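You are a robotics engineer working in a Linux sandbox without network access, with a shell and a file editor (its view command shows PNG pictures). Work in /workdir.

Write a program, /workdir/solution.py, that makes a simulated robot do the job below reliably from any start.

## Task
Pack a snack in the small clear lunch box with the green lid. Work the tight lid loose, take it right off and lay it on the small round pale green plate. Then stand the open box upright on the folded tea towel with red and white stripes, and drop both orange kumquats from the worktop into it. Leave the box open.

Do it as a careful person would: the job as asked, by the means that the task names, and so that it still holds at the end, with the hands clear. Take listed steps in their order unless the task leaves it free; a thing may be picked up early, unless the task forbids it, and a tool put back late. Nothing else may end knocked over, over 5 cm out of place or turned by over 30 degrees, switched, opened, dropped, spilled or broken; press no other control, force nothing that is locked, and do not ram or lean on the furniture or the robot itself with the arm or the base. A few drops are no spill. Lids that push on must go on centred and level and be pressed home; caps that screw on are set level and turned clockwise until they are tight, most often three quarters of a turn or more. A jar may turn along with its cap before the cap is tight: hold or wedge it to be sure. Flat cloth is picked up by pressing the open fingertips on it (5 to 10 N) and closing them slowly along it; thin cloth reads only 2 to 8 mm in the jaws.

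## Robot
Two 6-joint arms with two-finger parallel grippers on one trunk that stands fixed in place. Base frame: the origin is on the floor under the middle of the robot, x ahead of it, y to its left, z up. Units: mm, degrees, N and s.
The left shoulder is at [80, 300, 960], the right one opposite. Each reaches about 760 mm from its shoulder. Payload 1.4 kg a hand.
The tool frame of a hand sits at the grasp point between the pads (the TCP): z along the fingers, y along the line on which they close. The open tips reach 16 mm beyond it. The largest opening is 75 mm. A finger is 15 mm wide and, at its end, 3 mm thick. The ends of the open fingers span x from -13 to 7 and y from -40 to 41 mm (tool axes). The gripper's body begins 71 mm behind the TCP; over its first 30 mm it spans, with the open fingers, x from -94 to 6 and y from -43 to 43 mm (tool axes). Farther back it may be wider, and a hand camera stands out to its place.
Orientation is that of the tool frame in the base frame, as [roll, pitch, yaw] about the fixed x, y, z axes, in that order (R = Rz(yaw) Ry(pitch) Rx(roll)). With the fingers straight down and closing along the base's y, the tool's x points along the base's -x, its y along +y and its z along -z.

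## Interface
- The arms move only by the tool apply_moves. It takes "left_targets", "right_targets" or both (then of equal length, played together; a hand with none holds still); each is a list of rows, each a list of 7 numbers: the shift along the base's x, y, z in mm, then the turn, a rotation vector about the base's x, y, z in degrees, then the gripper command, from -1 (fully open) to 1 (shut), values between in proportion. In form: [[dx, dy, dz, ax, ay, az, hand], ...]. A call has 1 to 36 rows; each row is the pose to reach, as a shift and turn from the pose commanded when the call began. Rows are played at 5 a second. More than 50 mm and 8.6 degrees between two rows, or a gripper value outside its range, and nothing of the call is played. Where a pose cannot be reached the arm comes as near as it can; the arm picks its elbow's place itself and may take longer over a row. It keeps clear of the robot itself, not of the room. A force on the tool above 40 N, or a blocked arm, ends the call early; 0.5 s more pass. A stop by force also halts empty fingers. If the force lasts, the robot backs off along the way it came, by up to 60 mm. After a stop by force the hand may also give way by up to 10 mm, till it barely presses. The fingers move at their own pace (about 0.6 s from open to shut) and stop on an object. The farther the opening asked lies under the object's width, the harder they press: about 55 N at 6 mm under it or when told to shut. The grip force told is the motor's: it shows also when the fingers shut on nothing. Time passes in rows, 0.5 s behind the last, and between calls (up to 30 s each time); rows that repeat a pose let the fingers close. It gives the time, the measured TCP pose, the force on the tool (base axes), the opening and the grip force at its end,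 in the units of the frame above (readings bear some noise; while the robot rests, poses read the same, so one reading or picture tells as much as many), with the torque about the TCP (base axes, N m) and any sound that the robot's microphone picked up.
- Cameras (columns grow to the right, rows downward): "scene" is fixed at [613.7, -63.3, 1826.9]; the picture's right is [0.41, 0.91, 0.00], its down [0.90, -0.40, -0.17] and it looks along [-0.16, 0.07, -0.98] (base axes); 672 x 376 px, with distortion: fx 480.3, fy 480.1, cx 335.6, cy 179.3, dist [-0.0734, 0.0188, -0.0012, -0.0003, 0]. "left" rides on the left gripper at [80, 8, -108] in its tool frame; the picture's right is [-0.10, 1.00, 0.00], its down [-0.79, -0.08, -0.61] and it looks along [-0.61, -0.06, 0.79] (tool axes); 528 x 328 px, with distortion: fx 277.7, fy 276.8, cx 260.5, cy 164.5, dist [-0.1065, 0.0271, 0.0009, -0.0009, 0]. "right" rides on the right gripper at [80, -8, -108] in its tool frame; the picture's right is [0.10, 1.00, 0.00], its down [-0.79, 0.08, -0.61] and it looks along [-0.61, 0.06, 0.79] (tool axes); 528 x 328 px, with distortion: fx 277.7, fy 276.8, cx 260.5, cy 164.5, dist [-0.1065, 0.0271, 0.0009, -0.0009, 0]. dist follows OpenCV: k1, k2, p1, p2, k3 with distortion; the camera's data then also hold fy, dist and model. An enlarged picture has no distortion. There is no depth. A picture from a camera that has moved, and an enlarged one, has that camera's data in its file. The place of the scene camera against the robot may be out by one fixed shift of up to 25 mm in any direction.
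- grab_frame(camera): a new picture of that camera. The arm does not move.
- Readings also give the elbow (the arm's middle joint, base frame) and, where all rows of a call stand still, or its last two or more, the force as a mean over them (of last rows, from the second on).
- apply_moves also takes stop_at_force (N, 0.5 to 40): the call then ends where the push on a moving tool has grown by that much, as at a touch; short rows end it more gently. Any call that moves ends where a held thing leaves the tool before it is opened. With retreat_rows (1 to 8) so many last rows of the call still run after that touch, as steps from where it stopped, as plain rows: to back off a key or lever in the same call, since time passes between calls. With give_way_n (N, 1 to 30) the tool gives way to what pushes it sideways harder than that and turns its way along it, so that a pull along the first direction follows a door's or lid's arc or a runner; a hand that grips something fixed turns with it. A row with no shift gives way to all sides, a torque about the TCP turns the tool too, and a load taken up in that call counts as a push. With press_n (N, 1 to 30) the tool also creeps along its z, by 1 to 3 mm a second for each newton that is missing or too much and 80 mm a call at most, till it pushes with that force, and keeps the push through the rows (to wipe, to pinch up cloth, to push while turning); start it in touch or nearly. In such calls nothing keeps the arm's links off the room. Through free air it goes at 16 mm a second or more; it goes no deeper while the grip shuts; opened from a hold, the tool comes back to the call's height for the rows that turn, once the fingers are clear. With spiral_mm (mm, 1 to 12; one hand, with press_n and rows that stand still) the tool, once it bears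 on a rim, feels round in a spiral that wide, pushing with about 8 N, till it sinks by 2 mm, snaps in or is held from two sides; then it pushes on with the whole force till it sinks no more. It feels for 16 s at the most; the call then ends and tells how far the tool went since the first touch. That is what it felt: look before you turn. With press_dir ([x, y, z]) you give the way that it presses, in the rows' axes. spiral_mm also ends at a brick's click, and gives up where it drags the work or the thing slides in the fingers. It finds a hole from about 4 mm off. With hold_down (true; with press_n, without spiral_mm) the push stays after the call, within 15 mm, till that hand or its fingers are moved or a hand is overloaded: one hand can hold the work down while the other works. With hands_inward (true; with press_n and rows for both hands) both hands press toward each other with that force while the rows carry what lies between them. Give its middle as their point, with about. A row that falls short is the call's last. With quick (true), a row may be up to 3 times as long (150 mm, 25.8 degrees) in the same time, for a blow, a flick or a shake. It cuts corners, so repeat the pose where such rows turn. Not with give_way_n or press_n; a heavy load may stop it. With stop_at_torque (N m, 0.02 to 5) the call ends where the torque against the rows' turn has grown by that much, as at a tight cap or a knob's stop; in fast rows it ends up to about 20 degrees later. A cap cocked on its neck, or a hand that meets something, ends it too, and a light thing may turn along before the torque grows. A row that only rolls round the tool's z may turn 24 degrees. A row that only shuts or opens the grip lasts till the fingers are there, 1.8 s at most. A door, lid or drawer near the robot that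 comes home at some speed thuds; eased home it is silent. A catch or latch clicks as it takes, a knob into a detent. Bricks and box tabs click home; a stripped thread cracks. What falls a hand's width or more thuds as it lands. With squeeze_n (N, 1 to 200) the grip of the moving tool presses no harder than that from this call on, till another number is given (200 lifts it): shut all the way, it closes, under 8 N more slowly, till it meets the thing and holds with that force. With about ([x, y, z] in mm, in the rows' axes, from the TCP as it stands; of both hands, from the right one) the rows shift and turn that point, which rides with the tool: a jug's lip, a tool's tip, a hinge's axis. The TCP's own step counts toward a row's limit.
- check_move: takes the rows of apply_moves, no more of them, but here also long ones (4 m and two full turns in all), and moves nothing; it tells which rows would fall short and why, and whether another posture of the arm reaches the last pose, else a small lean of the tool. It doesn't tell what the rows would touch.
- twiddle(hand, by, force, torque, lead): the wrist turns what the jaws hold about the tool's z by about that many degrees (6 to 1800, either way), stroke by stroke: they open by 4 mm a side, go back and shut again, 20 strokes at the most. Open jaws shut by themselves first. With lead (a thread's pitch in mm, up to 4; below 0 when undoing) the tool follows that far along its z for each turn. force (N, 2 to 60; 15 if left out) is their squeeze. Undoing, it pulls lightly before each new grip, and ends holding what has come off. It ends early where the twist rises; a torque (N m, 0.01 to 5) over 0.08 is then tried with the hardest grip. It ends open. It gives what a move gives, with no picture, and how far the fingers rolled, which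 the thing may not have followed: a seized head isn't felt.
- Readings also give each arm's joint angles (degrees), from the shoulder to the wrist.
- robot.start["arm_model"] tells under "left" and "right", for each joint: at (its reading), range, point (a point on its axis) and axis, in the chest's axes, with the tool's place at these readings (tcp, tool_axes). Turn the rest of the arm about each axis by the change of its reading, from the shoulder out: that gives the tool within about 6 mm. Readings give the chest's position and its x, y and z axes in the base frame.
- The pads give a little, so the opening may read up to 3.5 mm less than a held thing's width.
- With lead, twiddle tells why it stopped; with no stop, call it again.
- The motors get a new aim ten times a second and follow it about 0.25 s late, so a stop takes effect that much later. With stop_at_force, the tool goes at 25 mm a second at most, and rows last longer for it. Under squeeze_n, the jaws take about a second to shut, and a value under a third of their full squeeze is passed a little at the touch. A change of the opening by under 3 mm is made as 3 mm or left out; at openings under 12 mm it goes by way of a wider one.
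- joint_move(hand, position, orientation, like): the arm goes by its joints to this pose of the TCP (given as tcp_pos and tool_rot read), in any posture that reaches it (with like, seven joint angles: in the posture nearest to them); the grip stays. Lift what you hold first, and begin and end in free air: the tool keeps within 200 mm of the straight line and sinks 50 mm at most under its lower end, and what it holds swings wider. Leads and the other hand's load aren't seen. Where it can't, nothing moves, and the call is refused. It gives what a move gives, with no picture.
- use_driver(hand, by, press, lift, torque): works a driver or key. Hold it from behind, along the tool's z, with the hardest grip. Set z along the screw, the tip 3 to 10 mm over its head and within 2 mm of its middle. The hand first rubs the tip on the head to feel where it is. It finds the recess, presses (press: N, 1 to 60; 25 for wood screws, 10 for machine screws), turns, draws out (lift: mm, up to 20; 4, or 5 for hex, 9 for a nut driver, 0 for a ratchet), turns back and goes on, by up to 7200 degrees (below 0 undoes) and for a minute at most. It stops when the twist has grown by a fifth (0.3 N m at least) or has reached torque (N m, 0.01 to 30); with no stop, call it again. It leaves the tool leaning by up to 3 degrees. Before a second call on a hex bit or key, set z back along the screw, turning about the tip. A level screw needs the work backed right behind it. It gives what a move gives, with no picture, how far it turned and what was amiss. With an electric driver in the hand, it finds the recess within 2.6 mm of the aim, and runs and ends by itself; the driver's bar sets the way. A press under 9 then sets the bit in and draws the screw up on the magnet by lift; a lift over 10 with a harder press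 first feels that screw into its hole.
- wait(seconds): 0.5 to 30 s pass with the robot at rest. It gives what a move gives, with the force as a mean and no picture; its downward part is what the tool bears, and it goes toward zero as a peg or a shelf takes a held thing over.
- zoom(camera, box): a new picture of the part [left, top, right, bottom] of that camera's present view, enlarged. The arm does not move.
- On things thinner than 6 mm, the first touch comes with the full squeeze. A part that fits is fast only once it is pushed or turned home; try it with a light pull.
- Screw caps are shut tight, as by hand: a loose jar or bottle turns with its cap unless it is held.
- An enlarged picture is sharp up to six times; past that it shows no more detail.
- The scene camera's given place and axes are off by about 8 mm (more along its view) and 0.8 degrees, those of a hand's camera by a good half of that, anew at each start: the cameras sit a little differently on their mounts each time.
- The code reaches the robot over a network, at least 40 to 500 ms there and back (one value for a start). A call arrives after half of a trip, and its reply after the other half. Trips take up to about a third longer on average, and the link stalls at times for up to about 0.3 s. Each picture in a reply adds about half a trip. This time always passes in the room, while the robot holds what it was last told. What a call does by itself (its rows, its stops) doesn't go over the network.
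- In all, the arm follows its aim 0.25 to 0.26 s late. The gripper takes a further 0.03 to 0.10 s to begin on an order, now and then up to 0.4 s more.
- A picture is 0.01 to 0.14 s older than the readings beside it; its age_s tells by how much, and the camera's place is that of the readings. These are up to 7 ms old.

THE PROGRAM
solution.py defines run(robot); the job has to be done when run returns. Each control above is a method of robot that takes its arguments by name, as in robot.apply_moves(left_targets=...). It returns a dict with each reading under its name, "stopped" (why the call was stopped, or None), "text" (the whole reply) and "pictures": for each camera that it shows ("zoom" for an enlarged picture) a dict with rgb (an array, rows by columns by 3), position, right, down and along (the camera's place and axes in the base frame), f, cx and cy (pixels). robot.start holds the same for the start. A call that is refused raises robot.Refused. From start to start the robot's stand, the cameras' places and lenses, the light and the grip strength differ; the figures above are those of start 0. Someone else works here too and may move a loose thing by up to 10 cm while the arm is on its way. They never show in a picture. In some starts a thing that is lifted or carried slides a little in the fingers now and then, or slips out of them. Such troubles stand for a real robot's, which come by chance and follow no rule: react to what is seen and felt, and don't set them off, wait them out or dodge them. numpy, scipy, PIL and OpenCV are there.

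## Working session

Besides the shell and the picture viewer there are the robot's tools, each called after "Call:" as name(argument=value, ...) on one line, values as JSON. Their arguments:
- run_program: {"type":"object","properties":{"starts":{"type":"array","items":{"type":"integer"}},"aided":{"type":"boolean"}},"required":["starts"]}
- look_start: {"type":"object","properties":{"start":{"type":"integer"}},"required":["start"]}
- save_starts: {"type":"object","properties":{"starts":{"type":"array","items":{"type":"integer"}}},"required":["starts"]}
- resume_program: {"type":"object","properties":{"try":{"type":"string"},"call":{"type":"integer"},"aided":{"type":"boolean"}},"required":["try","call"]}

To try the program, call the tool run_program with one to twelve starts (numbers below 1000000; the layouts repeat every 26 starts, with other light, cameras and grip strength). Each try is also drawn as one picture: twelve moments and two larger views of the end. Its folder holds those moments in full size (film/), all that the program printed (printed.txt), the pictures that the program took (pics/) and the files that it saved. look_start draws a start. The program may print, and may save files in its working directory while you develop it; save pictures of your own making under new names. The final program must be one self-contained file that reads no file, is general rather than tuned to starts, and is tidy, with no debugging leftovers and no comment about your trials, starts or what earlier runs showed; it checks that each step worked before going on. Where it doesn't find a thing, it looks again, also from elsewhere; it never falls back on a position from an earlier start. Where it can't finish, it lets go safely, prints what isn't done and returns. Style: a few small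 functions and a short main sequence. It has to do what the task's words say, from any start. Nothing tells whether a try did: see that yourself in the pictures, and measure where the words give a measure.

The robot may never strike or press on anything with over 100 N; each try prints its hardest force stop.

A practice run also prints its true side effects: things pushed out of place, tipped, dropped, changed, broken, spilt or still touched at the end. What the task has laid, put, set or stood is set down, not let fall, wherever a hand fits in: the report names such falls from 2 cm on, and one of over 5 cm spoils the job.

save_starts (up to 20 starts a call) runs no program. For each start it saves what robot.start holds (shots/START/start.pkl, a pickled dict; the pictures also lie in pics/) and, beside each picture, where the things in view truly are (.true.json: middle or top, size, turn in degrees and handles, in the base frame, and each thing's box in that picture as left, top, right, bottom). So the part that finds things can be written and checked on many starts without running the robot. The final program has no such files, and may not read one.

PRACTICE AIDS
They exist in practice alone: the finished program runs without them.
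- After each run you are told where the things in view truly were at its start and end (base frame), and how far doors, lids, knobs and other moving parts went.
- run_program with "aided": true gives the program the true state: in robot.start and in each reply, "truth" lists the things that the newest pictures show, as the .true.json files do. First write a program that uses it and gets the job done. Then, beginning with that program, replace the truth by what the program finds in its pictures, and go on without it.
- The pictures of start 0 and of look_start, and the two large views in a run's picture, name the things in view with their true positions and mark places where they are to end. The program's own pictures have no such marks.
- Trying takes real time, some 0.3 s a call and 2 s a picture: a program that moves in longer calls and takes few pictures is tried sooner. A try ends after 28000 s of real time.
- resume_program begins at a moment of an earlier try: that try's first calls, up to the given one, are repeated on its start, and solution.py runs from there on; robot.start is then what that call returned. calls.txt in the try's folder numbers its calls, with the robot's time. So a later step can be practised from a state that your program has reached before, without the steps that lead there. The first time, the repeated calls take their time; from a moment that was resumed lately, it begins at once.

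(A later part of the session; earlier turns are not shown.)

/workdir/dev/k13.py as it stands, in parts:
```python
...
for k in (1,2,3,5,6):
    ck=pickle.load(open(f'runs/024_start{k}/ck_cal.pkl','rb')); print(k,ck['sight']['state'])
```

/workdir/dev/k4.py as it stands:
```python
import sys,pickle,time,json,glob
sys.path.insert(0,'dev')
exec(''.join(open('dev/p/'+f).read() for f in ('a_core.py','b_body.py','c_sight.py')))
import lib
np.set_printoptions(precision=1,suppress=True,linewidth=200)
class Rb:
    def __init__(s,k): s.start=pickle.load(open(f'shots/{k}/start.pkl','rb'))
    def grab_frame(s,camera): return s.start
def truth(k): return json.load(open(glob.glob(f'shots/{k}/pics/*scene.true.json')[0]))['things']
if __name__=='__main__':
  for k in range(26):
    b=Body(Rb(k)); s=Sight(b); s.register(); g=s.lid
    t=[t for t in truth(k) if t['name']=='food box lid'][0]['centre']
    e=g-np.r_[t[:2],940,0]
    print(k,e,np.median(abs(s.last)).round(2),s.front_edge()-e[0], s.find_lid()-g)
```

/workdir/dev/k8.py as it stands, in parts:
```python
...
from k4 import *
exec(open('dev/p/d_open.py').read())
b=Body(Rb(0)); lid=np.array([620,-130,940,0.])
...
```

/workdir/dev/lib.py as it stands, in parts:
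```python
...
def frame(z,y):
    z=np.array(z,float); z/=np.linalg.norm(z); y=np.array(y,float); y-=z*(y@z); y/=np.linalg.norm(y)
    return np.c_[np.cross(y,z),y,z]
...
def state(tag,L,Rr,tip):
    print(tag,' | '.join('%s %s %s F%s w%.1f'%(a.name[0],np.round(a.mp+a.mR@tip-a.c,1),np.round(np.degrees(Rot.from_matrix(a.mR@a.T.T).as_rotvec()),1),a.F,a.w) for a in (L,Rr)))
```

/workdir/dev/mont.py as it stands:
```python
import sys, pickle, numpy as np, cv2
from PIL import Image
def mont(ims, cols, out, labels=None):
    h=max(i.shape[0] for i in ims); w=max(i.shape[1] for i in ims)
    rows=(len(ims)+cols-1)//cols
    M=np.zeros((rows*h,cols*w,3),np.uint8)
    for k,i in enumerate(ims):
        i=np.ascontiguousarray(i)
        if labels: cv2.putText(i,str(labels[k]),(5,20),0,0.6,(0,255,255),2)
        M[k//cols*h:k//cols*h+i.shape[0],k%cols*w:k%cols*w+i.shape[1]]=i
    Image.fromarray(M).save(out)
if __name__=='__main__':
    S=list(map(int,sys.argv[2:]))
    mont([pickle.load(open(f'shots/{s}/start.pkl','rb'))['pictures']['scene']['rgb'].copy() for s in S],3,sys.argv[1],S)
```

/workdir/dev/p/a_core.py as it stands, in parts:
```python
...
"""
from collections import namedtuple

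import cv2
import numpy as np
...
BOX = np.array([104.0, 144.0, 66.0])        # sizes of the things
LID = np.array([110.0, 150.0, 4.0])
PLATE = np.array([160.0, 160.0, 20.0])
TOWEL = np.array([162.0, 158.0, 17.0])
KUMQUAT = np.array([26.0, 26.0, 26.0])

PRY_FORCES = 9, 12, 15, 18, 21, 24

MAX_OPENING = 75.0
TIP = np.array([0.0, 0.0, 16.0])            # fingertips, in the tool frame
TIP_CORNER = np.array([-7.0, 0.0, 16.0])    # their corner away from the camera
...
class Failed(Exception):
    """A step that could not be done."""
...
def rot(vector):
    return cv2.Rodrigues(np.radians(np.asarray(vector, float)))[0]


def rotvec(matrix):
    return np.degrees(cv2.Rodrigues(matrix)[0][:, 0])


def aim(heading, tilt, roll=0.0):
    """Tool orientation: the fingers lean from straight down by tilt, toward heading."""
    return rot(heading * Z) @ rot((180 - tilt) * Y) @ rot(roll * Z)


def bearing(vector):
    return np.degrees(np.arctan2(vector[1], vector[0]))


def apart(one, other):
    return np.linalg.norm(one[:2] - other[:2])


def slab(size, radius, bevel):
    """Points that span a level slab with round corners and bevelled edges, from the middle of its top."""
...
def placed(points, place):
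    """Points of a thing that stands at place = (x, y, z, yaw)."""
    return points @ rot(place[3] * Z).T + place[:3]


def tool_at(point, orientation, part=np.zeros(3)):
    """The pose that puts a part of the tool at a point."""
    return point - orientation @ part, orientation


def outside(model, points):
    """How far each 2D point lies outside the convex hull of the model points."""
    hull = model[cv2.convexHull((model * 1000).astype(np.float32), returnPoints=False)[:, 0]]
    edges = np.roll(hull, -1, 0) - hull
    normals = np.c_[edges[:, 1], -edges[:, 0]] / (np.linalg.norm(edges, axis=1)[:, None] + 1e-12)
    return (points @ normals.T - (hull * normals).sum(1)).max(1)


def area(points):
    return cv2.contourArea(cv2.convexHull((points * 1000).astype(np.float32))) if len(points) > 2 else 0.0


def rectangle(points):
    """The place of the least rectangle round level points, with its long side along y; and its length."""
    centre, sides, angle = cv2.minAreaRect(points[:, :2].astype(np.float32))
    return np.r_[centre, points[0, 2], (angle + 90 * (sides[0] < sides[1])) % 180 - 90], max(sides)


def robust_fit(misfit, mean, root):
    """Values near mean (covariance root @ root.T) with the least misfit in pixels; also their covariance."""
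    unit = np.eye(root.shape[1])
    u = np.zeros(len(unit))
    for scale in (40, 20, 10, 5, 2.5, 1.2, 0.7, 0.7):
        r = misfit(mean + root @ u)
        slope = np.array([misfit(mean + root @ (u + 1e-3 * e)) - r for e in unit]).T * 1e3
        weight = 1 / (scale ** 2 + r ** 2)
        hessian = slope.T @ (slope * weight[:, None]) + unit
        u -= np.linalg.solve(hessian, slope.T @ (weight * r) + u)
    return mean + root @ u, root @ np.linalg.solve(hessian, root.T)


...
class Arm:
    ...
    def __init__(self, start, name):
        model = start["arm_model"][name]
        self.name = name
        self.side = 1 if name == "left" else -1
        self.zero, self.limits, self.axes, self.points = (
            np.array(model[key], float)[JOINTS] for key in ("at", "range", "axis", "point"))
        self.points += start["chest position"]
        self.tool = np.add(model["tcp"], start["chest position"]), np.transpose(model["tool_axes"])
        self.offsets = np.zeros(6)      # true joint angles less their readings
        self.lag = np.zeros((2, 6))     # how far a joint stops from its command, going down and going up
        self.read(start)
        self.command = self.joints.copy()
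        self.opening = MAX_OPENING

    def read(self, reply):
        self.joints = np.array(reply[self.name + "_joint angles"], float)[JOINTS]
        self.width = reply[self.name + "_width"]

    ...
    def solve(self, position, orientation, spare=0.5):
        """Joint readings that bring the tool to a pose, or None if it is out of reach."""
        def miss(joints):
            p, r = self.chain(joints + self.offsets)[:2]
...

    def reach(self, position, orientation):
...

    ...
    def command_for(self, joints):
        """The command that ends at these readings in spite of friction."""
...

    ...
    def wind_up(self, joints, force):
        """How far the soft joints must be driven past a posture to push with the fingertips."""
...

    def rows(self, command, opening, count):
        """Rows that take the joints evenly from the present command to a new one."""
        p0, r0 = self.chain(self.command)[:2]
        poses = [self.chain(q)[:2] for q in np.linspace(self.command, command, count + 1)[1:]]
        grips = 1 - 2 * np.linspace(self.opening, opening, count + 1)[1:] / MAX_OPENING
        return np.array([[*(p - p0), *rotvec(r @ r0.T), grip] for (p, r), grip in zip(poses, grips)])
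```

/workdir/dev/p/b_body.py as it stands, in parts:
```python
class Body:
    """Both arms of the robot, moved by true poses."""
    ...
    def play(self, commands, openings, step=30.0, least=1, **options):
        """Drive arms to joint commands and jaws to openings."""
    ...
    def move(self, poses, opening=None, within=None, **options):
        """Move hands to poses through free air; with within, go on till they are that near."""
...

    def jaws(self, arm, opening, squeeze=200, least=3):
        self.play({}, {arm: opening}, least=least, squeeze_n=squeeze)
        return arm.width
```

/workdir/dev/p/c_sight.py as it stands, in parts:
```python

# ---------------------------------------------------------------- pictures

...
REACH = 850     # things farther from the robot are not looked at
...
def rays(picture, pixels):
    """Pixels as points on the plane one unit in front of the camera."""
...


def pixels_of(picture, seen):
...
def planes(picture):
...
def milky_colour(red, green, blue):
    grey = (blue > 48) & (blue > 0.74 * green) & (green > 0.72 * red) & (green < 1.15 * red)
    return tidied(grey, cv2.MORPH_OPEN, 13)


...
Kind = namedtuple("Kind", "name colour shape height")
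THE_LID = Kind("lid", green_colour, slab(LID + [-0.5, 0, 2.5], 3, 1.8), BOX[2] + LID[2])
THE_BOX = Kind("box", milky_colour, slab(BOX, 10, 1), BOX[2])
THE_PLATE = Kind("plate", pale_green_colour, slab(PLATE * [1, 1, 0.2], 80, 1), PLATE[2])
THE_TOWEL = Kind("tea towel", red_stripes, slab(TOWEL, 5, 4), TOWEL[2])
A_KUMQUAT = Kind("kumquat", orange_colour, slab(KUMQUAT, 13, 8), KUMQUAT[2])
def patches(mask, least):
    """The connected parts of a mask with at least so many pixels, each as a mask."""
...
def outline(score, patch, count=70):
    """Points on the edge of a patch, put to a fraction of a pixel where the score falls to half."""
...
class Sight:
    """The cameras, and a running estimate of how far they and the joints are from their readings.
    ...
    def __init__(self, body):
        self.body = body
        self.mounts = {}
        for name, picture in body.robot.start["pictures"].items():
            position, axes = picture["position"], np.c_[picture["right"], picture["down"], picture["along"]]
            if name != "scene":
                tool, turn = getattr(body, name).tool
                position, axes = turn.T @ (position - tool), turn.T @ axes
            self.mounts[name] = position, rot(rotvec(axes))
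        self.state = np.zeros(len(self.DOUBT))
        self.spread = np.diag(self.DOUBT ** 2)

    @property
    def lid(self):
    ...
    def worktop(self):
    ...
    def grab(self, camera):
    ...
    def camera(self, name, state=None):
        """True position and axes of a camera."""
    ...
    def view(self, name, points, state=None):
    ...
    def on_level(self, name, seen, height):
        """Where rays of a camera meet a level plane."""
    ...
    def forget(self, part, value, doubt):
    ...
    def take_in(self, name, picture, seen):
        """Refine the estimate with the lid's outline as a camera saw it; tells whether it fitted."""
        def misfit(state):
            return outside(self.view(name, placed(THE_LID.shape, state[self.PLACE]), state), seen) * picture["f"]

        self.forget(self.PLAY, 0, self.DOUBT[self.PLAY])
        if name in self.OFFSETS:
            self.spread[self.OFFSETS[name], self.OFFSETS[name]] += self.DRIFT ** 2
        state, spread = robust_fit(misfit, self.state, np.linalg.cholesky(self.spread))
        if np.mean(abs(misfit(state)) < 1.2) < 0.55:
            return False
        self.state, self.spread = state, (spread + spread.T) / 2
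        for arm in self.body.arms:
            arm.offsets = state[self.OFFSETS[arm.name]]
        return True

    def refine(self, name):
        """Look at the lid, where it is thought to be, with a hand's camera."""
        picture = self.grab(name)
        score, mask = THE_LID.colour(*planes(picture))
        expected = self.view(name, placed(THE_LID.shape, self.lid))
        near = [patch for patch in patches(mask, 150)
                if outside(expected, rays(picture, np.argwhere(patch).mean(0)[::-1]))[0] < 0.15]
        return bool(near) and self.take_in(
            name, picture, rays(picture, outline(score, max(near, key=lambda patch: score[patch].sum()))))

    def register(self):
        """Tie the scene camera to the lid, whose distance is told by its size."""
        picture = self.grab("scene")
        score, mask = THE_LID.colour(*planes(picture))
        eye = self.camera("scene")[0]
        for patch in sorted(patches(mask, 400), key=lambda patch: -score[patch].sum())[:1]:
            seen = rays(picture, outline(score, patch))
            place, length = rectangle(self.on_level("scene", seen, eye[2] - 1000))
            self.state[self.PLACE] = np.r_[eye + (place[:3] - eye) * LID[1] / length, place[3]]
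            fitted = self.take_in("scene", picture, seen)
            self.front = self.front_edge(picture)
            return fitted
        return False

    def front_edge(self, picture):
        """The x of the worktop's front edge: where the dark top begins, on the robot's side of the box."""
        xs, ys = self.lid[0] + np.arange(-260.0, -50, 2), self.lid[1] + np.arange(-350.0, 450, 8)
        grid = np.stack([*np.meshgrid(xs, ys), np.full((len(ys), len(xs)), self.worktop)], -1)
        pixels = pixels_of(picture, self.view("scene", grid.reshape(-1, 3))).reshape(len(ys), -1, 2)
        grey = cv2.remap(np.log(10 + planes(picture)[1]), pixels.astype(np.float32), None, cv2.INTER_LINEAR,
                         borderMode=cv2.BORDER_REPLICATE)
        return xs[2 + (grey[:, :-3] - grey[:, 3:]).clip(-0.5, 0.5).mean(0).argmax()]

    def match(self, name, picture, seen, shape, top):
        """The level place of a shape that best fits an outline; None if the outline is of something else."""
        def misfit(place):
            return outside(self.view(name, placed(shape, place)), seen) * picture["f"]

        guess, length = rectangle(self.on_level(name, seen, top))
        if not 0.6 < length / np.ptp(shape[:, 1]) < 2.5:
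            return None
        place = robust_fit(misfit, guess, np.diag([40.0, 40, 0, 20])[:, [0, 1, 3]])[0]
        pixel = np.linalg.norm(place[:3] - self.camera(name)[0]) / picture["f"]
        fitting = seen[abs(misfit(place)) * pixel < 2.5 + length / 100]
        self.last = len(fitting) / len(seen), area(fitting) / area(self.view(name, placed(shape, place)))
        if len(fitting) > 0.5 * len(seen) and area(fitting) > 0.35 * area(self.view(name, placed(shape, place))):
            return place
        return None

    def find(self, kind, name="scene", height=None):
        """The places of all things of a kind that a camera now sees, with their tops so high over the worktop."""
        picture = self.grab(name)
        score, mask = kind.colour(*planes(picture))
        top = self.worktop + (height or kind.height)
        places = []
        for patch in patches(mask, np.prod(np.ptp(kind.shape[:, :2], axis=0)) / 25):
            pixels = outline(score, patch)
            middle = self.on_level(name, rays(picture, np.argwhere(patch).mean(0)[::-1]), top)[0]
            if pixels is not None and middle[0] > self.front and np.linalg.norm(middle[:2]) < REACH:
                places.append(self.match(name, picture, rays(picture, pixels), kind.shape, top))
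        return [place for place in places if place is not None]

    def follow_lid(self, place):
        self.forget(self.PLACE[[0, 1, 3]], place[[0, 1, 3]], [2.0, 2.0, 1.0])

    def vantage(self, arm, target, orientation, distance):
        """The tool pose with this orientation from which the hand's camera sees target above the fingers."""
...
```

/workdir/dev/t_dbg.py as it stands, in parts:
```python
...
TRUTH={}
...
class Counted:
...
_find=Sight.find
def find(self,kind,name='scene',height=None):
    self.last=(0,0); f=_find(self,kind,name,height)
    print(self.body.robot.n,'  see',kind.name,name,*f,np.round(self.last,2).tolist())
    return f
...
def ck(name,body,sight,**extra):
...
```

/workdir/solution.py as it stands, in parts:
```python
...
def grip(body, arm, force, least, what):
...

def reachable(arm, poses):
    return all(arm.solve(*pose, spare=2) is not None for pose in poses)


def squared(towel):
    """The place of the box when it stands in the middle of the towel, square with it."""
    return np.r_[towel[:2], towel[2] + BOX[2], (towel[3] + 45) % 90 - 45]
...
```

```bash
cd /workdir && grep -n "see box" runs/024_start2/log.txt | head -2; cat runs/024_start4/pics/004_left.json | head -c 700; echo; cat > dev/rp.py <<'EOF'
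# replay helpers: pictures of a run with the joints recovered from the camera pose
import sys,os; sys.path.insert(0,'dev')
from k4 import *
from PIL import Image
def load(f):
    j=json.load(open(f[:-4]+'.json')); j={k:(np.array(v) if isinstance(v,list) else v) for k,v in j.items()}
    j['rgb']=np.array(Image.open(f).convert('RGB')); return j
def set_joints(s,name,pic):
    if name=='scene': return
    a=getattr(s.body,name); mp,mR=s.mounts[name]; R=np.c_[pic['right'],pic['down'],pic['along']]@mR.T; R=rot(rotvec(R)); p=pic['position']-R@mp
    o=a.offsets; a.offsets=np.zeros(6); q=a.solve(p,R,spare=0); a.offsets=o
    a.joints=q
EOF
cat > dev/k14.py <<'EOF'
from rp import *
from mont import mont
b=Body(Rb(4)); s=Sight(b); run='runs/024_start4'
fs=sorted(glob.glob(run+'/pics/*.png'))[3:12]
cur=[None]; s.grab=lambda n: cur[0]
cur[0]=load(fs[0]); s.register(); print(s.lid); ims=[]
for f in fs[1:]:
    name=f.split('_')[-1][:-4]; pic=cur[0]=load(f); set_joints(s,name,pic)
    im=pic['rgb'].copy()
    def draw(c): cv2.polylines(im,[cv2.convexHull(pixels_of(pic,s.view(name,placed(THE_LID.shape,s.lid))).astype(np.int32))],True,c,1)
    draw((255,0,0)); ok=s.refine(name); draw((255,255,0)); print(f,ok,s.lid,s.state[24:27]); ims.append(im)
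mont(ims[:6],3,'dev/v.png',['']*6)
EOF
python3 dev/k14.py
```

```text
109:86   see box scene [0.29, 0.09]
111:88   see box left [0, 0]
{"position": [404.6, -91.4, 1068.8], "right": [-0.4158, 0.1156, -0.9021], "down": [-0.4789, 0.8154, 0.3253], "along": [0.7732, 0.5672, -0.2836], "f": 277.7, "cx": 260.5, "cy": 164.5, "fy": 276.8, "dist": [-0.1065, 0.0271, 0.0009, -0.0009, 0], "model": "radial", "age_s": 0.032}
[655.8 -14.9 963.9   0.6]
runs/024_start4/pics/004_left.png False [655.8 -14.9 963.9   0.6] [-0.1  0.1  0.3]
runs/024_start4/pics/007_left.png False [655.8 -14.9 963.9   0.6] [-0.1  0.1  0.3]
runs/024_start4/pics/009_left.png True [624.3 -17.3 943.9   0.6] [-31.4  -2.2 -19.4]
runs/024_start4/pics/012_left.png True [623.5 -20.8 939.6   0.7] [-32.6  -6.2 -23.7]
runs/024_start4/pics/016_right.png True [620.  -22.5 939.1   0.4] [-35.4  -6.9 -24.1]
runs/024_start4/pics/019_right.png True [621.  -24.8 937.9   0.4] [-34.3  -9.1 -25.4]
runs/024_start4/pics/021_right.png True [617.  -26.2 935.8  -0.3] [-36.7  -8.5 -27.4]
runs/024_start4/pics/024_right.png True [615.7 -26.9 936.4  -0.4] [-37.8  -8.9 -26.9]
```

View /workdir/dev/v.png

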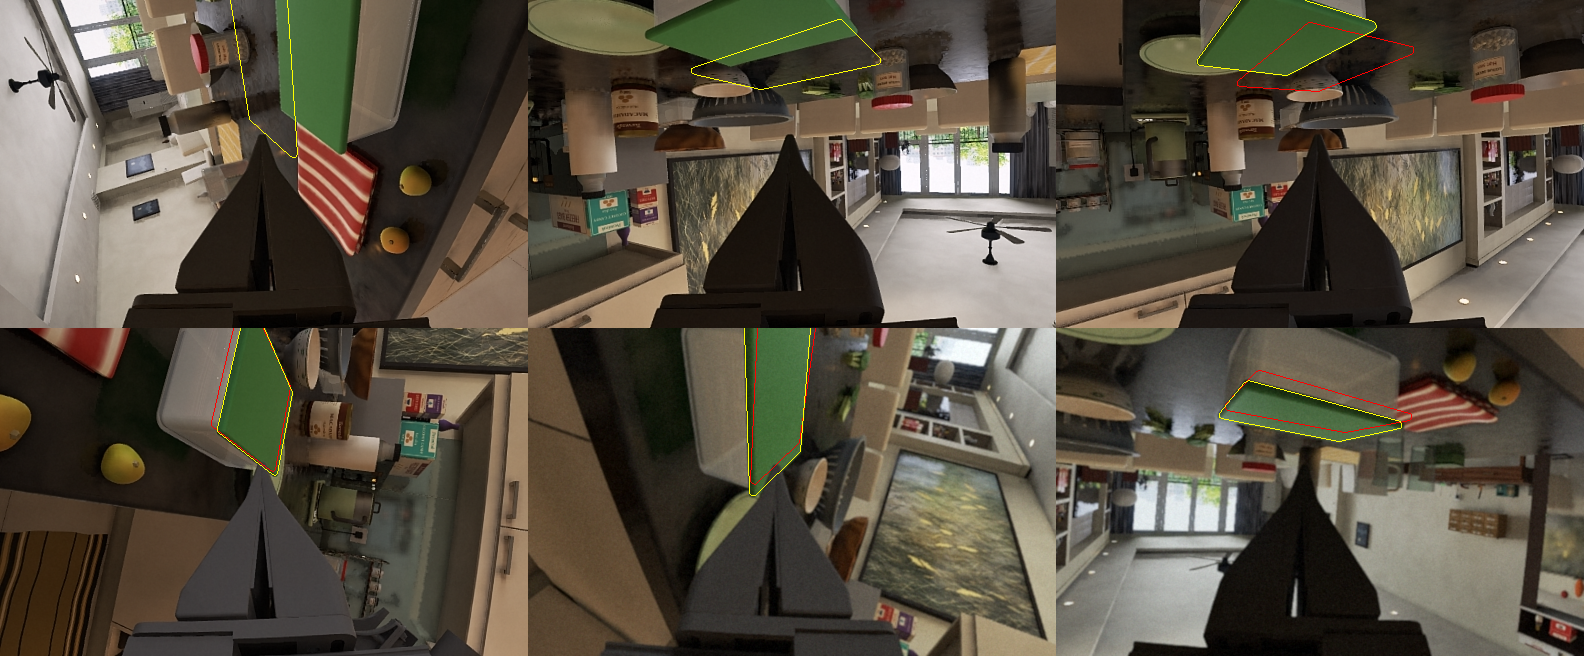

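```bash
cd /workdir && python3 - <<'EOF'
def sub(s,a,b):
    assert s.count(a)==1,(a,s.count(a)); return s.replace(a,b)
def between(s,a,b): i=s.index(a); return s[i:s.index(b,i)]
a=open('dev/p/a_core.py').read()
a=sub(a,between(a,'def robust_fit(','# ------'),'''def robust_fit(misfit, mean, root, coarse=None):
    """Values near mean (covariance root @ root.T) with the least misfit in pixels; also their covariance."""
    unit = np.eye(root.shape[1])
    u = np.zeros(len(unit))
    for scale in (40, 30, 20, 10, 5, 2.5, 1.2, 0.7, 0.7):
        measure = coarse if coarse and scale > 20 else misfit
        r = measure(mean + root @ u)
        slope = np.array([measure(mean + root @ (u + 1e-3 * e)) - r for e in unit]).T * 1e3
        weight = 1 / (scale ** 2 + r ** 2)
        hessian = slope.T @ (slope * weight[:, None]) + unit
        u -= np.linalg.solve(hessian, slope.T @ (weight * r) + u)
    return mean + root @ u, root @ np.linalg.solve(hessian, root.T)


''')
a=sub(a,between(a,'def rectangle(','def robust_fit('),'''def rectangle(points):
    """The place of the least rectangle round level points, with its long side along y; and its length."""
    centre, sides, angle = cv2.minAreaRect(points[:, :2].astype(np.float32))
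    return np.r_[centre, points[0, 2], (angle + 90 * (sides[0] < sides[1])) % 180 - 90], max(sides)


''')
a=sub(a,'''        grips = 1 - 2 * np.linspace(self.opening, opening, count + 1)[1:] / MAX_OPENING
''','''        jaw_rows = np.clip(abs(opening - self.opening) // 3.5, 1, count)
        grips = 1 - 2 * np.interp(np.arange(count) + 1, [0, jaw_rows], [self.opening, opening]) / MAX_OPENING
''')
a=sub(a,'''        self.opening = MAX_OPENING
''','''        self.opening = MAX_OPENING
        self.taken_at = None            # the pose in which the jaws took what they hold
''')
a=sub(a,'PRY_FORCES = 9, 12, 15, 18, 21, 24','PRY_FORCES = 15, 19, 23, 23')
a=sub(a,'from collections import namedtuple\n','from collections import namedtuple\nfrom contextlib import suppress\n')
open('dev/p/a_core.py','w').write(a)

b=open('dev/p/b_body.py').read()
b=sub(b,b[b.index('    def jaws('):],'''    def grip(self, arm, force, thickness):
        """Shut the jaws on a thing that is at least so thick."""
        arm.opening = 0
        self.play({}, {arm: 0}, least=2, squeeze_n=force)
        if arm.width < thickness:
            raise Failed(f"the {arm.name} hand took hold of nothing")
        arm.taken_at = arm.pose()

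    def let_go(self, arm, opening):
        arm.opening, arm.taken_at = arm.width, None
        self.play({}, {arm: opening}, least=3)
''')
open('dev/p/b_body.py','w').write(b)

c=open('dev/p/c_sight.py').read()
c=sub(c,"grey = (blue > 48) & (blue > 0.74 * green) & (green > 0.72 * red) & (green < 1.15 * red)","grey = (green > 60) & (blue > 0.62 * green) & (green > 0.7 * red) & (green < 1.15 * red)")
c=sub(c,between(c,'        self.forget(self.PLAY, 0','    def refine('),'''        def off_centre(state):
            model = self.view(name, placed(THE_LID.shape, state[self.PLACE]), state)
            return np.tile(model.mean(0) - seen.mean(0), len(seen)) * picture["f"]

        self.forget(self.PLAY, 0, self.DOUBT[self.PLAY])
        if name in self.OFFSETS:
            self.spread[self.OFFSETS[name], self.OFFSETS[name]] += self.DRIFT ** 2
        for coarse in (None, off_centre):
            state, spread = robust_fit(misfit, self.state, np.linalg.cholesky(self.spread), coarse)
            if np.mean(abs(misfit(state)) < 1.2) > 0.6:
                self.state, self.spread = state, (spread + spread.T) / 2
                for arm in self.body.arms:
                    arm.offsets = state[self.OFFSETS[arm.name]]
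                return True
        return False

''')
c=sub(c,"[::-1]))[0] < 0.15]","[::-1]))[0] < 0.25]")
c=sub(c,'''            fitted = self.take_in("scene", picture, seen)
            self.front = self.front_edge(picture)
            return fitted
''','''            return self.take_in("scene", picture, seen)
''')
c=sub(c,'''        self.spread = np.diag(self.DOUBT ** 2)
''','''        self.spread = np.diag(self.DOUBT ** 2)
        self.front = 0.0
''')
c=sub(c,'''    def front_edge(self, picture):
        """The x of the worktop's front edge: where the dark top begins, on the robot's side of the box."""
''','''    def find_front(self):
        """Find the x of the worktop's front edge: where the dark top begins, on the robot's side of the box."""
        picture = self.grab("scene")
''')
c=sub(c,"        return xs[2 + (grey","        self.front = xs[2 + (grey")
c=sub(c,between(c,'    def match(','    def follow_lid('),'''    def match(self, name, picture, seen, shape, top):
        """The level place of a shape that best fits an outline; None if the outline is of something else."""
        def misfit(place):
            return outside(self.view(name, placed(shape, place)), seen) * picture["f"]

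        def share(points, place):
            return area(points) / area(self.view(name, placed(shape, place)))

        guess = rectangle(self.on_level(name, seen, top + shape[:, 2].mean()))[0]
        guess[2] = top
        if guess[0] < self.front or np.linalg.norm(guess[:2]) > REACH or not 0.3 < share(seen, guess) < 2:
            return None
        place = robust_fit(misfit, guess, np.diag([40.0, 40, 0, 20])[:, [0, 1, 3]])[0]
        pixel = np.linalg.norm(place[:3] - self.camera(name)[0]) / picture["f"]
        fitting = seen[abs(misfit(place)) * pixel < 2.5 + np.ptp(shape[:, 1]) / 100]
        self.last = len(fitting) / len(seen), share(fitting, place)
        return place if len(fitting) > 0.5 * len(seen) and share(fitting, place) > 0.35 else None

    def find(self, kind, name="scene", base=0.0):
        """The places of all things of a kind that a camera now sees, if they stand so high over the worktop."""
        picture = self.grab(name)
        score, mask = kind.colour(*planes(picture))
        outlines = [outline(score, patch) for patch in patches(mask, np.ptp(kind.shape[:, 0]) ** 2 / 25)]
        places = [self.match(name, picture, rays(picture, pixels), kind.shape, self.worktop + base + kind.height)
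                  for pixels in outlines if pixels is not None]
        return [place for place in places if place is not None]

''')
c=sub(c,'slab(LID + [-0.5, 0, 2.5], 3, 1.8), BOX[2] + LID[2])','slab(LID + [-0.5, 0, 2.5], 3, 1.8), LID[2])')
open('dev/p/c_sight.py','w').write(c)
EOF
cat > dev/p/d_open.py <<'EOF'


# ---------------------------------------------------------------- looking about

def rest(body, *arms):
    """Bring hands up and back, out of the scene camera's way."""
    body.move({arm: (np.array([340.0, 310 * arm.side, 1030]), aim(0, 30)) for arm in arms or body.arms})


def learn_arm(body, sight, arm):
    """Look at the lid from several sides with a hand's camera; tells whether enough of the views fitted."""
    views, fitted = [(-25, 65, -90), (0, 55, 0), (25, 55, 0), (15, 70, 90)], 0
    for view in views:
        turn, tilt, roll = view
        heading = bearing(sight.lid[:3] - arm.points[0]) - turn * arm.side
        pose = sight.vantage(arm, sight.lid[:3], aim(heading, tilt, roll * arm.side), 280)
        if reachable(arm, [pose]):
            body.move({arm: pose}, opening=0)
            if sight.refine(arm.name):
                fitted += 1
            elif views.count(view) == 1:
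                views.append(view)
    rest(body, arm)
    return fitted >= 3


def calibrate(body):
    """Learn where the hands and the cameras truly are."""
    for _ in range(3):
        for arm in body.arms:
            arm.offsets = np.zeros(6)
        sight = Sight(body)
        if sight.register() and all(learn_arm(body, sight, arm) for arm in body.arms):
            sight.find_front()
            if any(apart(place, sight.lid) < 4 for place in sight.find(THE_LID, base=BOX[2])):
                return sight
    raise Failed("the box with the green lid was not seen well enough")


def search(body, sight, kind, base=0.0, wanted=lambda place: True):
    """The places of the things of a kind: from the scene camera, or else from the hands' cameras."""
    places = list(filter(wanted, sight.find(kind, base=base)))
    for arm, y in ((arm, y) for y in (100, 300) for arm in body.arms):
        if not places:
            target = np.array([sight.front + 110, y * arm.side, sight.worktop])
            body.move({arm: sight.vantage(arm, target, aim(bearing(target - arm.points[0]), 30), 330)})
            places = list(filter(wanted, sight.find(kind, arm.name, base)))
            rest(body, arm)
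    if not places:
        raise Failed(f"the {kind.name} was not found")
    return places


def look_again(sight, kind, place, camera="scene"):
    """Where a thing is now that was at a place a moment ago; that place itself if the thing is hidden."""
    places = sight.find(kind, camera, place[2] - kind.height - sight.worktop)
    return min((found for found in places if apart(found, place) < 130), key=lambda found: apart(found, place),
               default=place)


def home_in(sight, kind, place, approach, camera="scene"):
    """Approach a thing and look again, till it is still where it was approached."""
    for _ in range(4):
        approach(place)
        place, before = look_again(sight, kind, place, camera), place
        if apart(place, before) < 10:
            return place
    raise Failed(f"the {kind.name} does not stay in place")


def confirm(sight, kind, goal, base, within):
    """The place of a thing that was put down at a goal."""
    for place in sight.find(kind, base=base):
        if apart(place, goal) < within:
            return place
    raise Failed(f"the {kind.name} is not where it was put")


# ---------------------------------------------------------------- loosening the lid

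def pry_holds(body, lid):
    """For each hand: a point on the box's end wall just under the lid, the wall's normal, and the tool's orientation.

    The jaws stand upright. Those of the right hand lean a little, so that only the lower finger bears on the wall.
    """
    holds = {}
    for arm, orientation in ((body.left, aim(-58, 72, 90)), (body.right, aim(55, 82, -71.5))):
        point = placed(np.array([24 - BOX[0] / 2, arm.side * BOX[1] / 2, -LID[2] - 11]), lid)
        holds[arm] = point, rot(lid[3] * Z) @ Y * arm.side, rot(lid[3] * Z) @ orientation
    return holds


def stand_off(body, holds, out, up=0.0, **options):
    body.move({arm: tool_at(point + out * normal + up * (Z - 0.4 * X), orientation, TIP_CORNER)
               for arm, (point, normal, orientation) in holds.items()}, opening=0, **options)


def squeeze(body, holds, force):
    """Press the fingertips on the box from both ends; the left one also keeps it down."""
    commands = {}
    for arm, (point, normal, orientation) in holds.items():
        joints = arm.reach(*tool_at(point, orientation, TIP_CORNER))
        push = -force * (normal + 0.2 * Z * (arm is body.left))
        commands[arm] = arm.command_for(joints + arm.wind_up(joints, push))
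    body.play(commands, {}, step=12)


def loosen_lid(body, sight):
    """Hold the box between both hands and spread the right jaws under the lid's rim, ever harder, till it pops."""
    lid = search(body, sight, THE_LID, BOX[2])[0]
    sight.follow_lid(home_in(sight, THE_LID, lid, lambda place: stand_off(body, pry_holds(body, place), 30, 55)))
    for arm in body.arms:
        sight.refine(arm.name)
    for force in PRY_FORCES:
        holds = pry_holds(body, sight.lid)
        stand_off(body, holds, 10, within=2.5)
        if apart(look_again(sight, THE_LID, sight.lid), sight.lid) > 8:
            raise Failed("the box was moved")
        squeeze(body, holds, 2)
        squeeze(body, holds, force)
        body.play({}, {body.right: 22}, least=6, squeeze_n=200)
        stand_off(body, holds, 14, -7, step=15)
        sight.follow_lid(look_again(sight, THE_LID, sight.lid))
        if "pop" in body.heard:
            return stand_off(body, holds, 30, 55)
    raise Failed("the lid stays tight")


# ---------------------------------------------------------------- moving the lid

def at_lid_edge(lid, depth, up=0.0):
    """The pose with the fingertips so far in over the lid's near edge, jaws upright."""
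    return tool_at(placed(np.array([depth - LID[0] / 2, 0, up - LID[2] / 2]), lid), aim(lid[3], 90, -90), TIP)


def take_lid(body, sight):
    """Pinch the lid's narrow rim, set the lid down again overhanging the box, and lift it with a deep grip there.

    Gives the middle of the lid's near edge in the tool frame.
    """
    arm = body.right
    lid = search(body, sight, THE_LID, BOX[2])[0]
    sight.follow_lid(home_in(sight, THE_LID, lid, lambda place: body.move({arm: at_lid_edge(place, -70, 60)}, 24)))
    sight.refine(arm.name)
    lid = sight.lid
    body.move({arm: at_lid_edge(lid, -12)}, within=1.5)
    body.move({arm: at_lid_edge(lid, 7)}, step=12)
    body.grip(arm, 25, 1)
    for depth, up in ((7, 14), (-18, 14), (-18, 2)):
        body.move({arm: at_lid_edge(lid, depth, up)}, step=15)
    body.let_go(arm, 20)
    lid = look_again(sight, THE_LID, np.r_[placed(-20 * X, lid), lid[3]])
    body.move({arm: at_lid_edge(lid, 19)}, step=15)
    body.grip(arm, 25, 1)
    body.move({arm: at_lid_edge(lid, 19, 25)})
    position, orientation = arm.pose()
    lid = look_again(sight, THE_LID, np.r_[lid[:2], position[2] + LID[2] / 2, lid[3]])
    return orientation.T @ (placed(-LID[0] / 2 * X - LID[2] / 2 * Z, lid) - position)


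def over_plate(plate, edge, slope, pitch, up=0.0, back=0.0):
    """The pose that holds the lid's near edge (a point of the tool) so that the lid slopes down to the plate's far rim."""
    point = plate[:3] + LID[0] / 2 * X + LID[2] / 2 * Z - rot(slope * Y) @ X * LID[0] + up * Z
    return tool_at(point, aim(0, 90 - pitch, -90), edge * [1, 0, 1] + back * Z)


def lay_lid(body, sight):
    """Take the lid off and lay it on the plate: far edge first, then the lower finger dips away under the near edge."""
    arm = body.right
    rest(body)
    plate = search(body, sight, THE_PLATE)[0]
    edge = take_lid(body, sight)
    plate = home_in(sight, THE_PLATE, look_again(sight, THE_PLATE, plate),
                    lambda place: body.move({arm: over_plate(place, edge, 10, 0, 55)}))
    body.move({arm: over_plate(plate, edge, 10, 10, 20)})
    body.move({arm: over_plate(plate, edge, 10, 10)}, step=15)
    body.let_go(arm, 16)
    body.move({arm: over_plate(plate, edge, 0, 30, 8, 6)}, opening=24, step=15)
    body.move({arm: over_plate(plate, edge, 0, 30, 10, 45)}, step=15)
    rest(body, arm)
    confirm(sight, THE_LID, plate, PLATE[2], 30)


# ---------------------------------------------------------------- the box and the kumquats

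def at_box_wall(arm, box, tilt, up=0.0):
    """The pose with the fingers astride the box's end wall on this arm's side."""
    return placed(np.array([0, arm.side * (BOX[1] / 2 - 1), up - 13]), box), aim(box[3], tilt)


def squared(towel):
    """The place of the box when it stands in the middle of the towel, square with it."""
    return np.r_[towel[:2], towel[2] + BOX[2], (towel[3] + 45) % 90 - 45]


def stand_box(body, sight):
    """Carry the open box by an end wall and stand it on the towel."""
    box, towel = search(body, sight, THE_BOX)[0], search(body, sight, THE_TOWEL)[0]
    arm, tilt = next(((arm, tilt) for tilt in range(45, 66, 5) for arm in body.arms if reachable(
        arm, [at_box_wall(arm, place, tilt, up) for place in (box, squared(towel)) for up in (0, 50)])), (None, None))
    if arm is None:
        raise Failed("no hand reaches both the box and the towel")
    box = home_in(sight, THE_BOX, box, lambda place: body.move({arm: at_box_wall(arm, place, tilt, 50)}, 36))
    body.move({arm: at_box_wall(arm, box, tilt)}, step=15, within=4)
    body.grip(arm, 25, 0.7)
    body.move({arm: at_box_wall(arm, box, tilt, 48)})
    goal = squared(look_again(sight, THE_TOWEL, towel))
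    body.move({arm: at_box_wall(arm, goal, tilt, 23)}, within=4)
    body.move({arm: at_box_wall(arm, goal, tilt, -1)}, step=10)
    body.let_go(arm, 30)
    body.move({arm: at_box_wall(arm, goal, tilt, 50)})
    rest(body, arm)
    return confirm(sight, THE_BOX, goal, TOWEL[2], 25)


PINCH = np.array([-1.0, 0, 9.5])    # where a kumquat lies between the pads


def at_kumquat(arm, kumquat, up=0.0):
    return tool_at(kumquat[:3] + (up - KUMQUAT[2] / 2) * Z, aim(0.6 * bearing(kumquat[:3] - arm.points[0]), 42), PINCH)


def in_box(box, tilt, up=0.0):
    """The pose that holds a kumquat as low in the box as the fingers reach over its near wall."""
    low = max(KUMQUAT[2] - BOX[2], 20 - 72 / np.tan(np.radians(tilt)))
    return tool_at(placed(np.array([24, 0, low + up]), box), aim(box[3], tilt), PINCH)


def pack_kumquat(body, sight, box):
    """Bring the loose kumquat nearest to the box into it."""
    arm = body.left
    kumquat = min(search(body, sight, A_KUMQUAT, wanted=lambda place: apart(place, box) > 75),
                  key=lambda place: apart(place, box))
    kumquat = home_in(sight, A_KUMQUAT, kumquat, lambda place: body.move({arm: at_kumquat(arm, place, 45)}, 56), arm.name)
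    body.move({arm: at_kumquat(arm, kumquat)}, step=15, within=2.5)
    body.grip(arm, 5, 15)
    body.move({arm: at_kumquat(arm, kumquat, 115)})
    tilt = next((tilt for tilt in range(45, 70, 5) if reachable(arm, [in_box(box, tilt), in_box(box, tilt, 65)])), 70)
    body.move({arm: in_box(box, tilt, 65)})
    body.move({arm: in_box(box, tilt)}, step=15)
    body.let_go(arm, 45)
    body.move({arm: in_box(box, tilt, 65)})
    rest(body, arm)


# ---------------------------------------------------------------- the job

def withdraw(body):
    """Put back what a hand still holds, draw both hands clear and bring them to rest."""
    for arm in body.arms:
        with suppress(Failed):
            if arm.taken_at is not None and arm.width > 0.7:
                position, orientation = arm.taken_at
                body.move({arm: (position + max(30, arm.pose()[0][2] - position[2]) * Z, orientation)})
                body.move({arm: arm.taken_at}, step=15)
        with suppress(Failed):
            if arm.taken_at is not None:
                body.let_go(arm, min(arm.width + 20, MAX_OPENING))
    for back, up in ((25, 0), (25, 50)):
        with suppress(Failed):
            low = {arm: arm.pose() for arm in body.arms if arm.pose()[0][2] < 1010}
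            if low:
                body.move({arm: (p - back * r[:, 2] + up * Z, r) for arm, (p, r) in low.items()}, step=20)
    with suppress(Failed):
        rest(body)


def persist(step, body, *arguments):
    """Do a step; if it goes wrong, withdraw and begin it anew."""
    for tries_left in (3, 2, 1, 0):
        try:
            return step(body, *arguments)
        except Failed as trouble:
            print(f"{step.__name__}: {trouble}")
            withdraw(body)
            if not tries_left:
                raise
EOF
python3 - <<'EOF'
b=open('/workdir/dev/p/a_core.py').read()
b=b.rstrip('\n')+'''


def reachable(arm, poses):
    return all(arm.solve(*pose, spare=2) is not None for pose in poses)
'''
open('/workdir/dev/p/a_core.py','w').write(b)
d=open('/workdir/dev/t_dbg.py').read()
d=d.replace('''def find(self,kind,name='scene',height=None):
    self.last=(0,0); f=_find(self,kind,name,height)
''','''DUMP=[]
def find(self,kind,name='scene',base=0.0):
    self.last=(0,0); f=_find(self,kind,name,base)
    DUMP.append(dict(n=self.body.robot.n,kind=kind.name,name=name,base=base,state=self.state.copy(),front=self.front,mounts=self.mounts,arms=[dict(a.__dict__) for a in self.body.arms],pic=self.body.robot.reply['pictures'][name],found=f,truth=dict(TRUTH)))
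''')
open('/workdir/dev/t_dbg.py','w').write(d)
EOF
cat > dev/t7.py <<'EOF'
def _run(robot):
    body=Body(Counted(robot)); rest(body); sight=calibrate(body); ck('cal',body,sight); print(sight.lid,sight.front)
    persist(loosen_lid,body,sight); ck('loose',body,sight)
    persist(lay_lid,body,sight); ck('laid',body,sight)
    box=persist(stand_box,body,sight); ck('stood',body,sight,box=box)
    for _ in range(2): persist(pack_kumquat,body,sight,box)
    sight.find(A_KUMQUAT,base=20); sight.find(THE_BOX,base=17)
EOF
cat > dev/t_wrap.py <<'EOF'
def run(robot):
    import io,contextlib,traceback,gzip
    log=io.StringIO()
    with contextlib.redirect_stdout(log):
        try: _run(robot)
        except Exception as e: print('!! EXC',repr(e),[ '%s:%d'%(f.name,f.lineno) for f in traceback.extract_tb(e.__traceback__)][2:])
    open('log.txt','w').write(log.getvalue()); pickle.dump(DUMP,open('dump.pkl','wb'))
    print('\n'.join(l[:200] for l in log.getvalue().splitlines() if '!!' in l or (l[:1].islower() and ': ' in l)))
EOF
python3 dev/k14.py; cat > dev/k15.py <<'EOF'
from rp import *
exec(open('dev/p/d_open.py').read())
def sight_of(run,k,ck='cal'):
    d=pickle.load(open(f'{run}/ck_{ck}.pkl','rb')); b=Body(Rb(k)); s=Sight(b); s.__dict__.update(d['sight']); s.front=480
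    for a,x in zip(b.arms,d['arms']): a.offsets=x['offsets']
    return s
for k in (1,2,3,5,6):
    run=f'runs/024_start{k}'; s=sight_of(run,k,'laid')
    for f in sorted(glob.glob(run+'/pics/*.png'))[-12:]:
        name=f.split('_')[-1][:-4]; pic=load(f); set_joints(s,name,pic); s.grab=lambda n:pic; o=[]
        for kind in (THE_BOX,A_KUMQUAT):
            s.last=(0,0); o.append((*s.find(kind,name),np.round(s.last,2).tolist()))
        print(k,f.split('/')[-1],*o[0],'|',*o[1])
for arm in s.body.arms:
  for y in (100,300):
    t=np.array([610,y*arm.side,870.]); print(arm.solve(*s.vantage(arm,t,aim(bearing(t-arm.points[0]),30),330)))
EOF
python3 dev/k15.py
```

```text
[655.8 -14.9 963.9   0.6]
runs/024_start4/pics/004_left.png True [624.4 -23.7 947.5   0.4] [-30.9  -8.  -15.9]
runs/024_start4/pics/007_left.png True [623.8 -21.4 943.4   0.5] [-31.8  -6.1 -19.9]
runs/024_start4/pics/009_left.png True [621.9 -22.3 942.3   0.8] [-34.3  -7.8 -21.1]
runs/024_start4/pics/012_left.png True [623.9 -21.8 935.6   0.6] [-32.   -6.9 -27.6]
runs/024_start4/pics/016_right.png True [620.8 -24.3 935.9   0.3] [-34.4  -8.5 -27.3]
runs/024_start4/pics/019_right.png True [621.3 -25.2 935.5   0.3] [-33.8  -9.3 -27.7]
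runs/024_start4/pics/021_right.png True [617.5 -27.8 934.9  -0.3] [-36.3 -10.3 -28.3]
runs/024_start4/pics/024_right.png True [615.8 -28.7 935.7  -0.4] [-37.7 -10.7 -27.5]
1 066_scene.png [0.42, 0.89] | [519.4 149.4 891.1 -50.5] [519.5  70.1 891.1 -38. ] [0.9, 0.74]
1 076_scene.png [611.1 -37.9 931.1   2.5] [1.0, 1.03] | [519.6 149.5 891.1 -50.7] [519.5  70.2 891.1 -33.3] [0.9, 0.76]
1 077_scene.png [611.1 -37.9 931.1   2.5] [1.0, 1.03] | [519.4 149.3 891.1 -64.7] [519.6  69.8 891.1 -47.3] [0.9, 0.75]
1 078_scene.png [611.1 -37.9 931.1   2.5] [1.0, 1.03] | [519.4 149.3 891.1 -84.4] [519.5  70.  891.1 -43.5] [0.9, 0.75]
1 085_scene.png [611.  -39.2 931.1   2.9] [0.75, 0.89] | [0, 0]
1 092_scene.png [0.39, 0.92] | [0, 0]
1 100_scene.png [0.45, 0.97] | [519.4 149.3 891.1 -72.7] [519.3  70.2 891.1 -46. ] [0.87, 0.73]
1 101_scene.png [0.43, 0.97] | [519.3 149.4 891.1   8.2] [519.4  69.8 891.1 -49.6] [0.9, 0.73]
1 103_left.png [0, 0] | [520.5 145.3 891.1  80.1] [520.6  61.4 891.1  29.6] [0.85, 0.88]
1 104_scene.png [0.44, 0.98] | [519.4  69.9 891.1 -54.2] [0.84, 0.7]
1 106_left.png [0, 0] | [526.7 149.1 891.1 -82.9] [522.9  64.8 891.1  73.3] [0.92, 0.95]
1 107_scene.png [0.44, 0.98] | [0, 0]
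2 069_scene.png [0.41, 0.29] | [520.5  98.6 893.1  26.9] [521.   19.3 893.1 -62.1] [1.0, 0.89]
2 071_scene.png [0.3, 0.24] | [520.6  98.9 893.1   7.1] [521.3  19.2 893.1 -86.1] [1.0, 0.85]
2 072_right.png [0.57, 0.3] | [517.   24.2 893.1 -34.9] [0.82, 0.87]
2 084_scene.png [0.16, 0.28] | [520.7  98.8 893.1   6.3] [1.0, 0.98]
2 088_scene.png [0.38, 0.71] | [520.5  98.8 893.1   6.1] [1.0, 0.98]
2 089_scene.png [0.32, 0.27] | [520.6  98.8 893.1  10.1] [1.0, 0.98]
2 099_scene.png [ 636.4 -103.2  933.1  -17.5] [1.0, 1.03] | [520.6  98.7 893.1   9.1] [522.9  18.7 893.1  82.4] [1.0, 0.89]
2 100_scene.png [ 636.3 -103.2  933.1  -17.7] [1.0, 1.02] | [520.6  98.7 893.1   4.8] [522.9  18.7 893.1 -20.1] [1.0, 0.89]
2 102_left.png [0, 0] | [0, 0]
2 106_left.png [0, 0] | [0, 0]
2 110_right.png [0, 0] | [0, 0]
2 113_right.png [0, 0] | [0, 0]
3 086_scene.png [ 637.  -117.1  933.6   -3.3] [1.0, 1.03] | [538.5 -18.4 893.6 -71.9] [536.5  61.7 893.6 -12.2] [1.0, 1.01]
3 087_scene.png [ 637.  -117.1  933.6   -3.3] [1.0, 1.03] | [538.5 -18.4 893.6  83.6] [536.5  61.7 893.6  -7. ] [1.0, 1.01]
3 088_scene.png [ 637.  -117.1  933.6   -3.3] [1.0, 1.03] | [538.5 -18.5 893.6 -67.4] [536.7  61.8 893.6 -13.9] [1.0, 1.01]
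3 090_scene.png [ 639.3 -117.4  933.6   -6.5] [0.73, 1.0] | [537.   62.  893.6  -3.5] [1.0, 0.98]
3 096_scene.png [ 631.  -126.9  933.6   -6.5] [0.56, 0.91] | [538.4 -18.9 893.6  84.8] [537.   62.  893.6  -0.3] [1.0, 0.98]
3 105_scene.png [663.3  85.  933.6   0.4] [0.97, 1.08] | [538.5 -18.5 893.6  85.7] [536.6  61.8 893.6  -3. ] [1.0, 1.0]
3 106_scene.png [663.3  85.  933.6   0.4] [0.97, 1.08] | [538.5 -18.5 893.6  89.1] [536.6  61.7 893.6 -16.1] [1.0, 1.0]
3 108_left.png [0, 0] | [536.7  60.  893.6  93.4] [539.8 -24.4 893.6  61. ] [0.94, 0.88]
3 120_scene.png [663.4  85.  933.6   0.4] [0.97, 1.08] | [538.4 -18.5 893.6  85.1] [683.8  56.5 893.6   8. ] [0.75, 0.6]
3 124_left.png [0, 0] | [539.7 -20.8 893.6  37.6] [1.0, 0.98]
3 135_scene.png [662.8  85.6 933.6   0.2] [0.75, 1.08] | [0.18, 0.84]
3 136_scene.png [662.8  85.6 933.6   0.2] [0.75, 1.08] | [0.18, 0.84]
5 046_scene.png [0.26, 0.34] | [0, 0]
5 050_scene.png [0.35, 0.53] | [524.4  91.9 892.9 -83. ] [522.6  12.1 892.9 -80.9] [1.0, 0.78]
5 051_scene.png [0.38, 0.77] | [524.4  92.  892.9 -82.6] [522.7  12.  892.9 -82.1] [1.0, 0.78]
5 053_scene.png [0.49, 0.69] | [524.4  91.9 892.9 -80.3] [522.9  12.  892.9 -89.3] [1.0, 0.78]
5 054_right.png [0.58, 0.33] | [522.4  11.9 892.9 -48.4] [0.75, 0.65]
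5 064_scene.png [0.25, 0.71] | [524.3  91.9 892.9 -83.1] [522.9  12.  892.9 -77.6] [1.0, 0.76]
5 069_scene.png [0.28, 0.73] | [524.4  92.  892.9 -80.3] [522.8  12.3 892.9 -84.7] [1.0, 0.75]
5 070_scene.png [0.29, 0.74] | [524.4  91.9 892.9 -80.6] [523.   12.2 892.9 -88.8] [1.0, 0.75]
5 080_scene.png [625.  -93.7 932.9  -1.1] [0.95, 0.98] | [524.4  91.9 892.9 -78.3] [522.8  12.  892.9 -20.6] [1.0, 0.78]
5 081_scene.png [625.  -93.7 932.9  -1.1] [0.95, 0.98] | [524.4  91.9 892.9 -85.8] [522.8  11.9 892.9 -23.6] [1.0, 0.78]
5 082_scene.png [625.  -93.5 932.9  -1.5] [0.95, 0.99] | [524.3  91.9 892.9 -81.3] [522.9  11.9 892.9 -57.9] [1.0, 0.78]
5 089_scene.png [0.29, 0.27] | [524.2  92.4 892.9  54.5] [0.81, 0.71]
6 071_scene.png [0.3, 0.77] | [0.45, 0.38]
6 075_scene.png [0.32, 0.52] | [534.3 -19.9 893.6  69.4] [533.4  60.7 893.6 -85.9] [1.0, 1.03]
6 076_scene.png [0.32, 0.53] | [534.2 -20.  893.6 -15.8] [533.4  60.6 893.6 -81.7] [1.0, 1.04]
6 078_scene.png [0.33, 0.93] | [534.3 -19.8 893.6 -90. ] [533.5  60.5 893.6 -78.5] [1.0, 1.01]
6 079_right.png [ 598.4 -105.9  933.6  -14.2] [0.53, 0.41] | [540.4 -13.8 893.6 -35.5] [0.68, 0.61]
6 091_scene.png [0.35, 0.94] | [534.7 -19.7 893.6 -15.4] [533.4  60.5 893.6 -81. ] [1.0, 1.03]
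6 095_scene.png [0.33, 0.93] | [534.7 -19.7 893.6  -8.6] [533.5  60.5 893.6 -81.2] [1.0, 1.02]
6 096_scene.png [0.35, 0.94] | [534.8 -19.8 893.6 -14.2] [533.5  60.5 893.6 -79.6] [1.0, 1.02]
6 105_scene.png [ 599.2 -107.6  933.6  -16.5] [1.0, 1.02] | [534.1 -19.8 893.6  72.2] [533.5  60.5 893.6 -78.6] [1.0, 1.03]
6 106_scene.png [ 599.2 -107.7  933.6  -16.4] [1.0, 1.02] | [534.3 -19.9 893.6  69.4] [533.4  60.5 893.6 -76.4] [1.0, 1.03]
6 107_scene.png [ 599.2 -107.6  933.6  -16.5] [1.0, 1.02] | [534.3 -19.9 893.6  68.8] [533.4  60.5 893.6 -81. ] [1.0, 1.03]
6 111_scene.png [0.49, 0.46] | [0, 0]
[20.2 24.1 64.5 61.  88.9 -0.8]
[ 0.2 15.2 76.7 57.7 88.9 -0.9]
[18.5 24.7 64.5 63.5 89.9 -1.4]
[-1.6 15.9 76.5 60.3 89.9 -1.5]
```

```bash
cd /workdir && cat > dev/k16.py <<'EOF'
from rp import *
from mont import mont
ims=[]
for f in ('runs/024_start1/pics/100_scene.png','runs/024_start3/pics/135_scene.png','runs/023_start0/pics/123_scene.png'):
    pic=load(f); P=planes(pic); red=THE_TOWEL.colour(*P)[1]; t=max(patches(red,300),key=np.sum); v,u=(np.argwhere(t).mean(0)-60).astype(int); u=max(u,0); v=max(v,0)
    score,mask=THE_BOX.colour(*P)
    im=cv2.resize(pic['rgb'][v:v+120,u:u+120],None,fx=4.5,fy=4.5,interpolation=cv2.INTER_CUBIC)
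    for p in patches(mask,400):
        o=outline(score,p)
        for q in ([] if o is None else o): cv2.circle(im,tuple(((q-[u,v]+.5)*4.5).astype(int)),2,(0,200,255),-1)
    ims.append(np.pad(im,((0,540-im.shape[0]),(0,540-im.shape[1]),(0,0))))
mont(ims,3,'dev/v.png',['']*3)
EOF
python3 dev/k16.py
```

```text
(no output)
```

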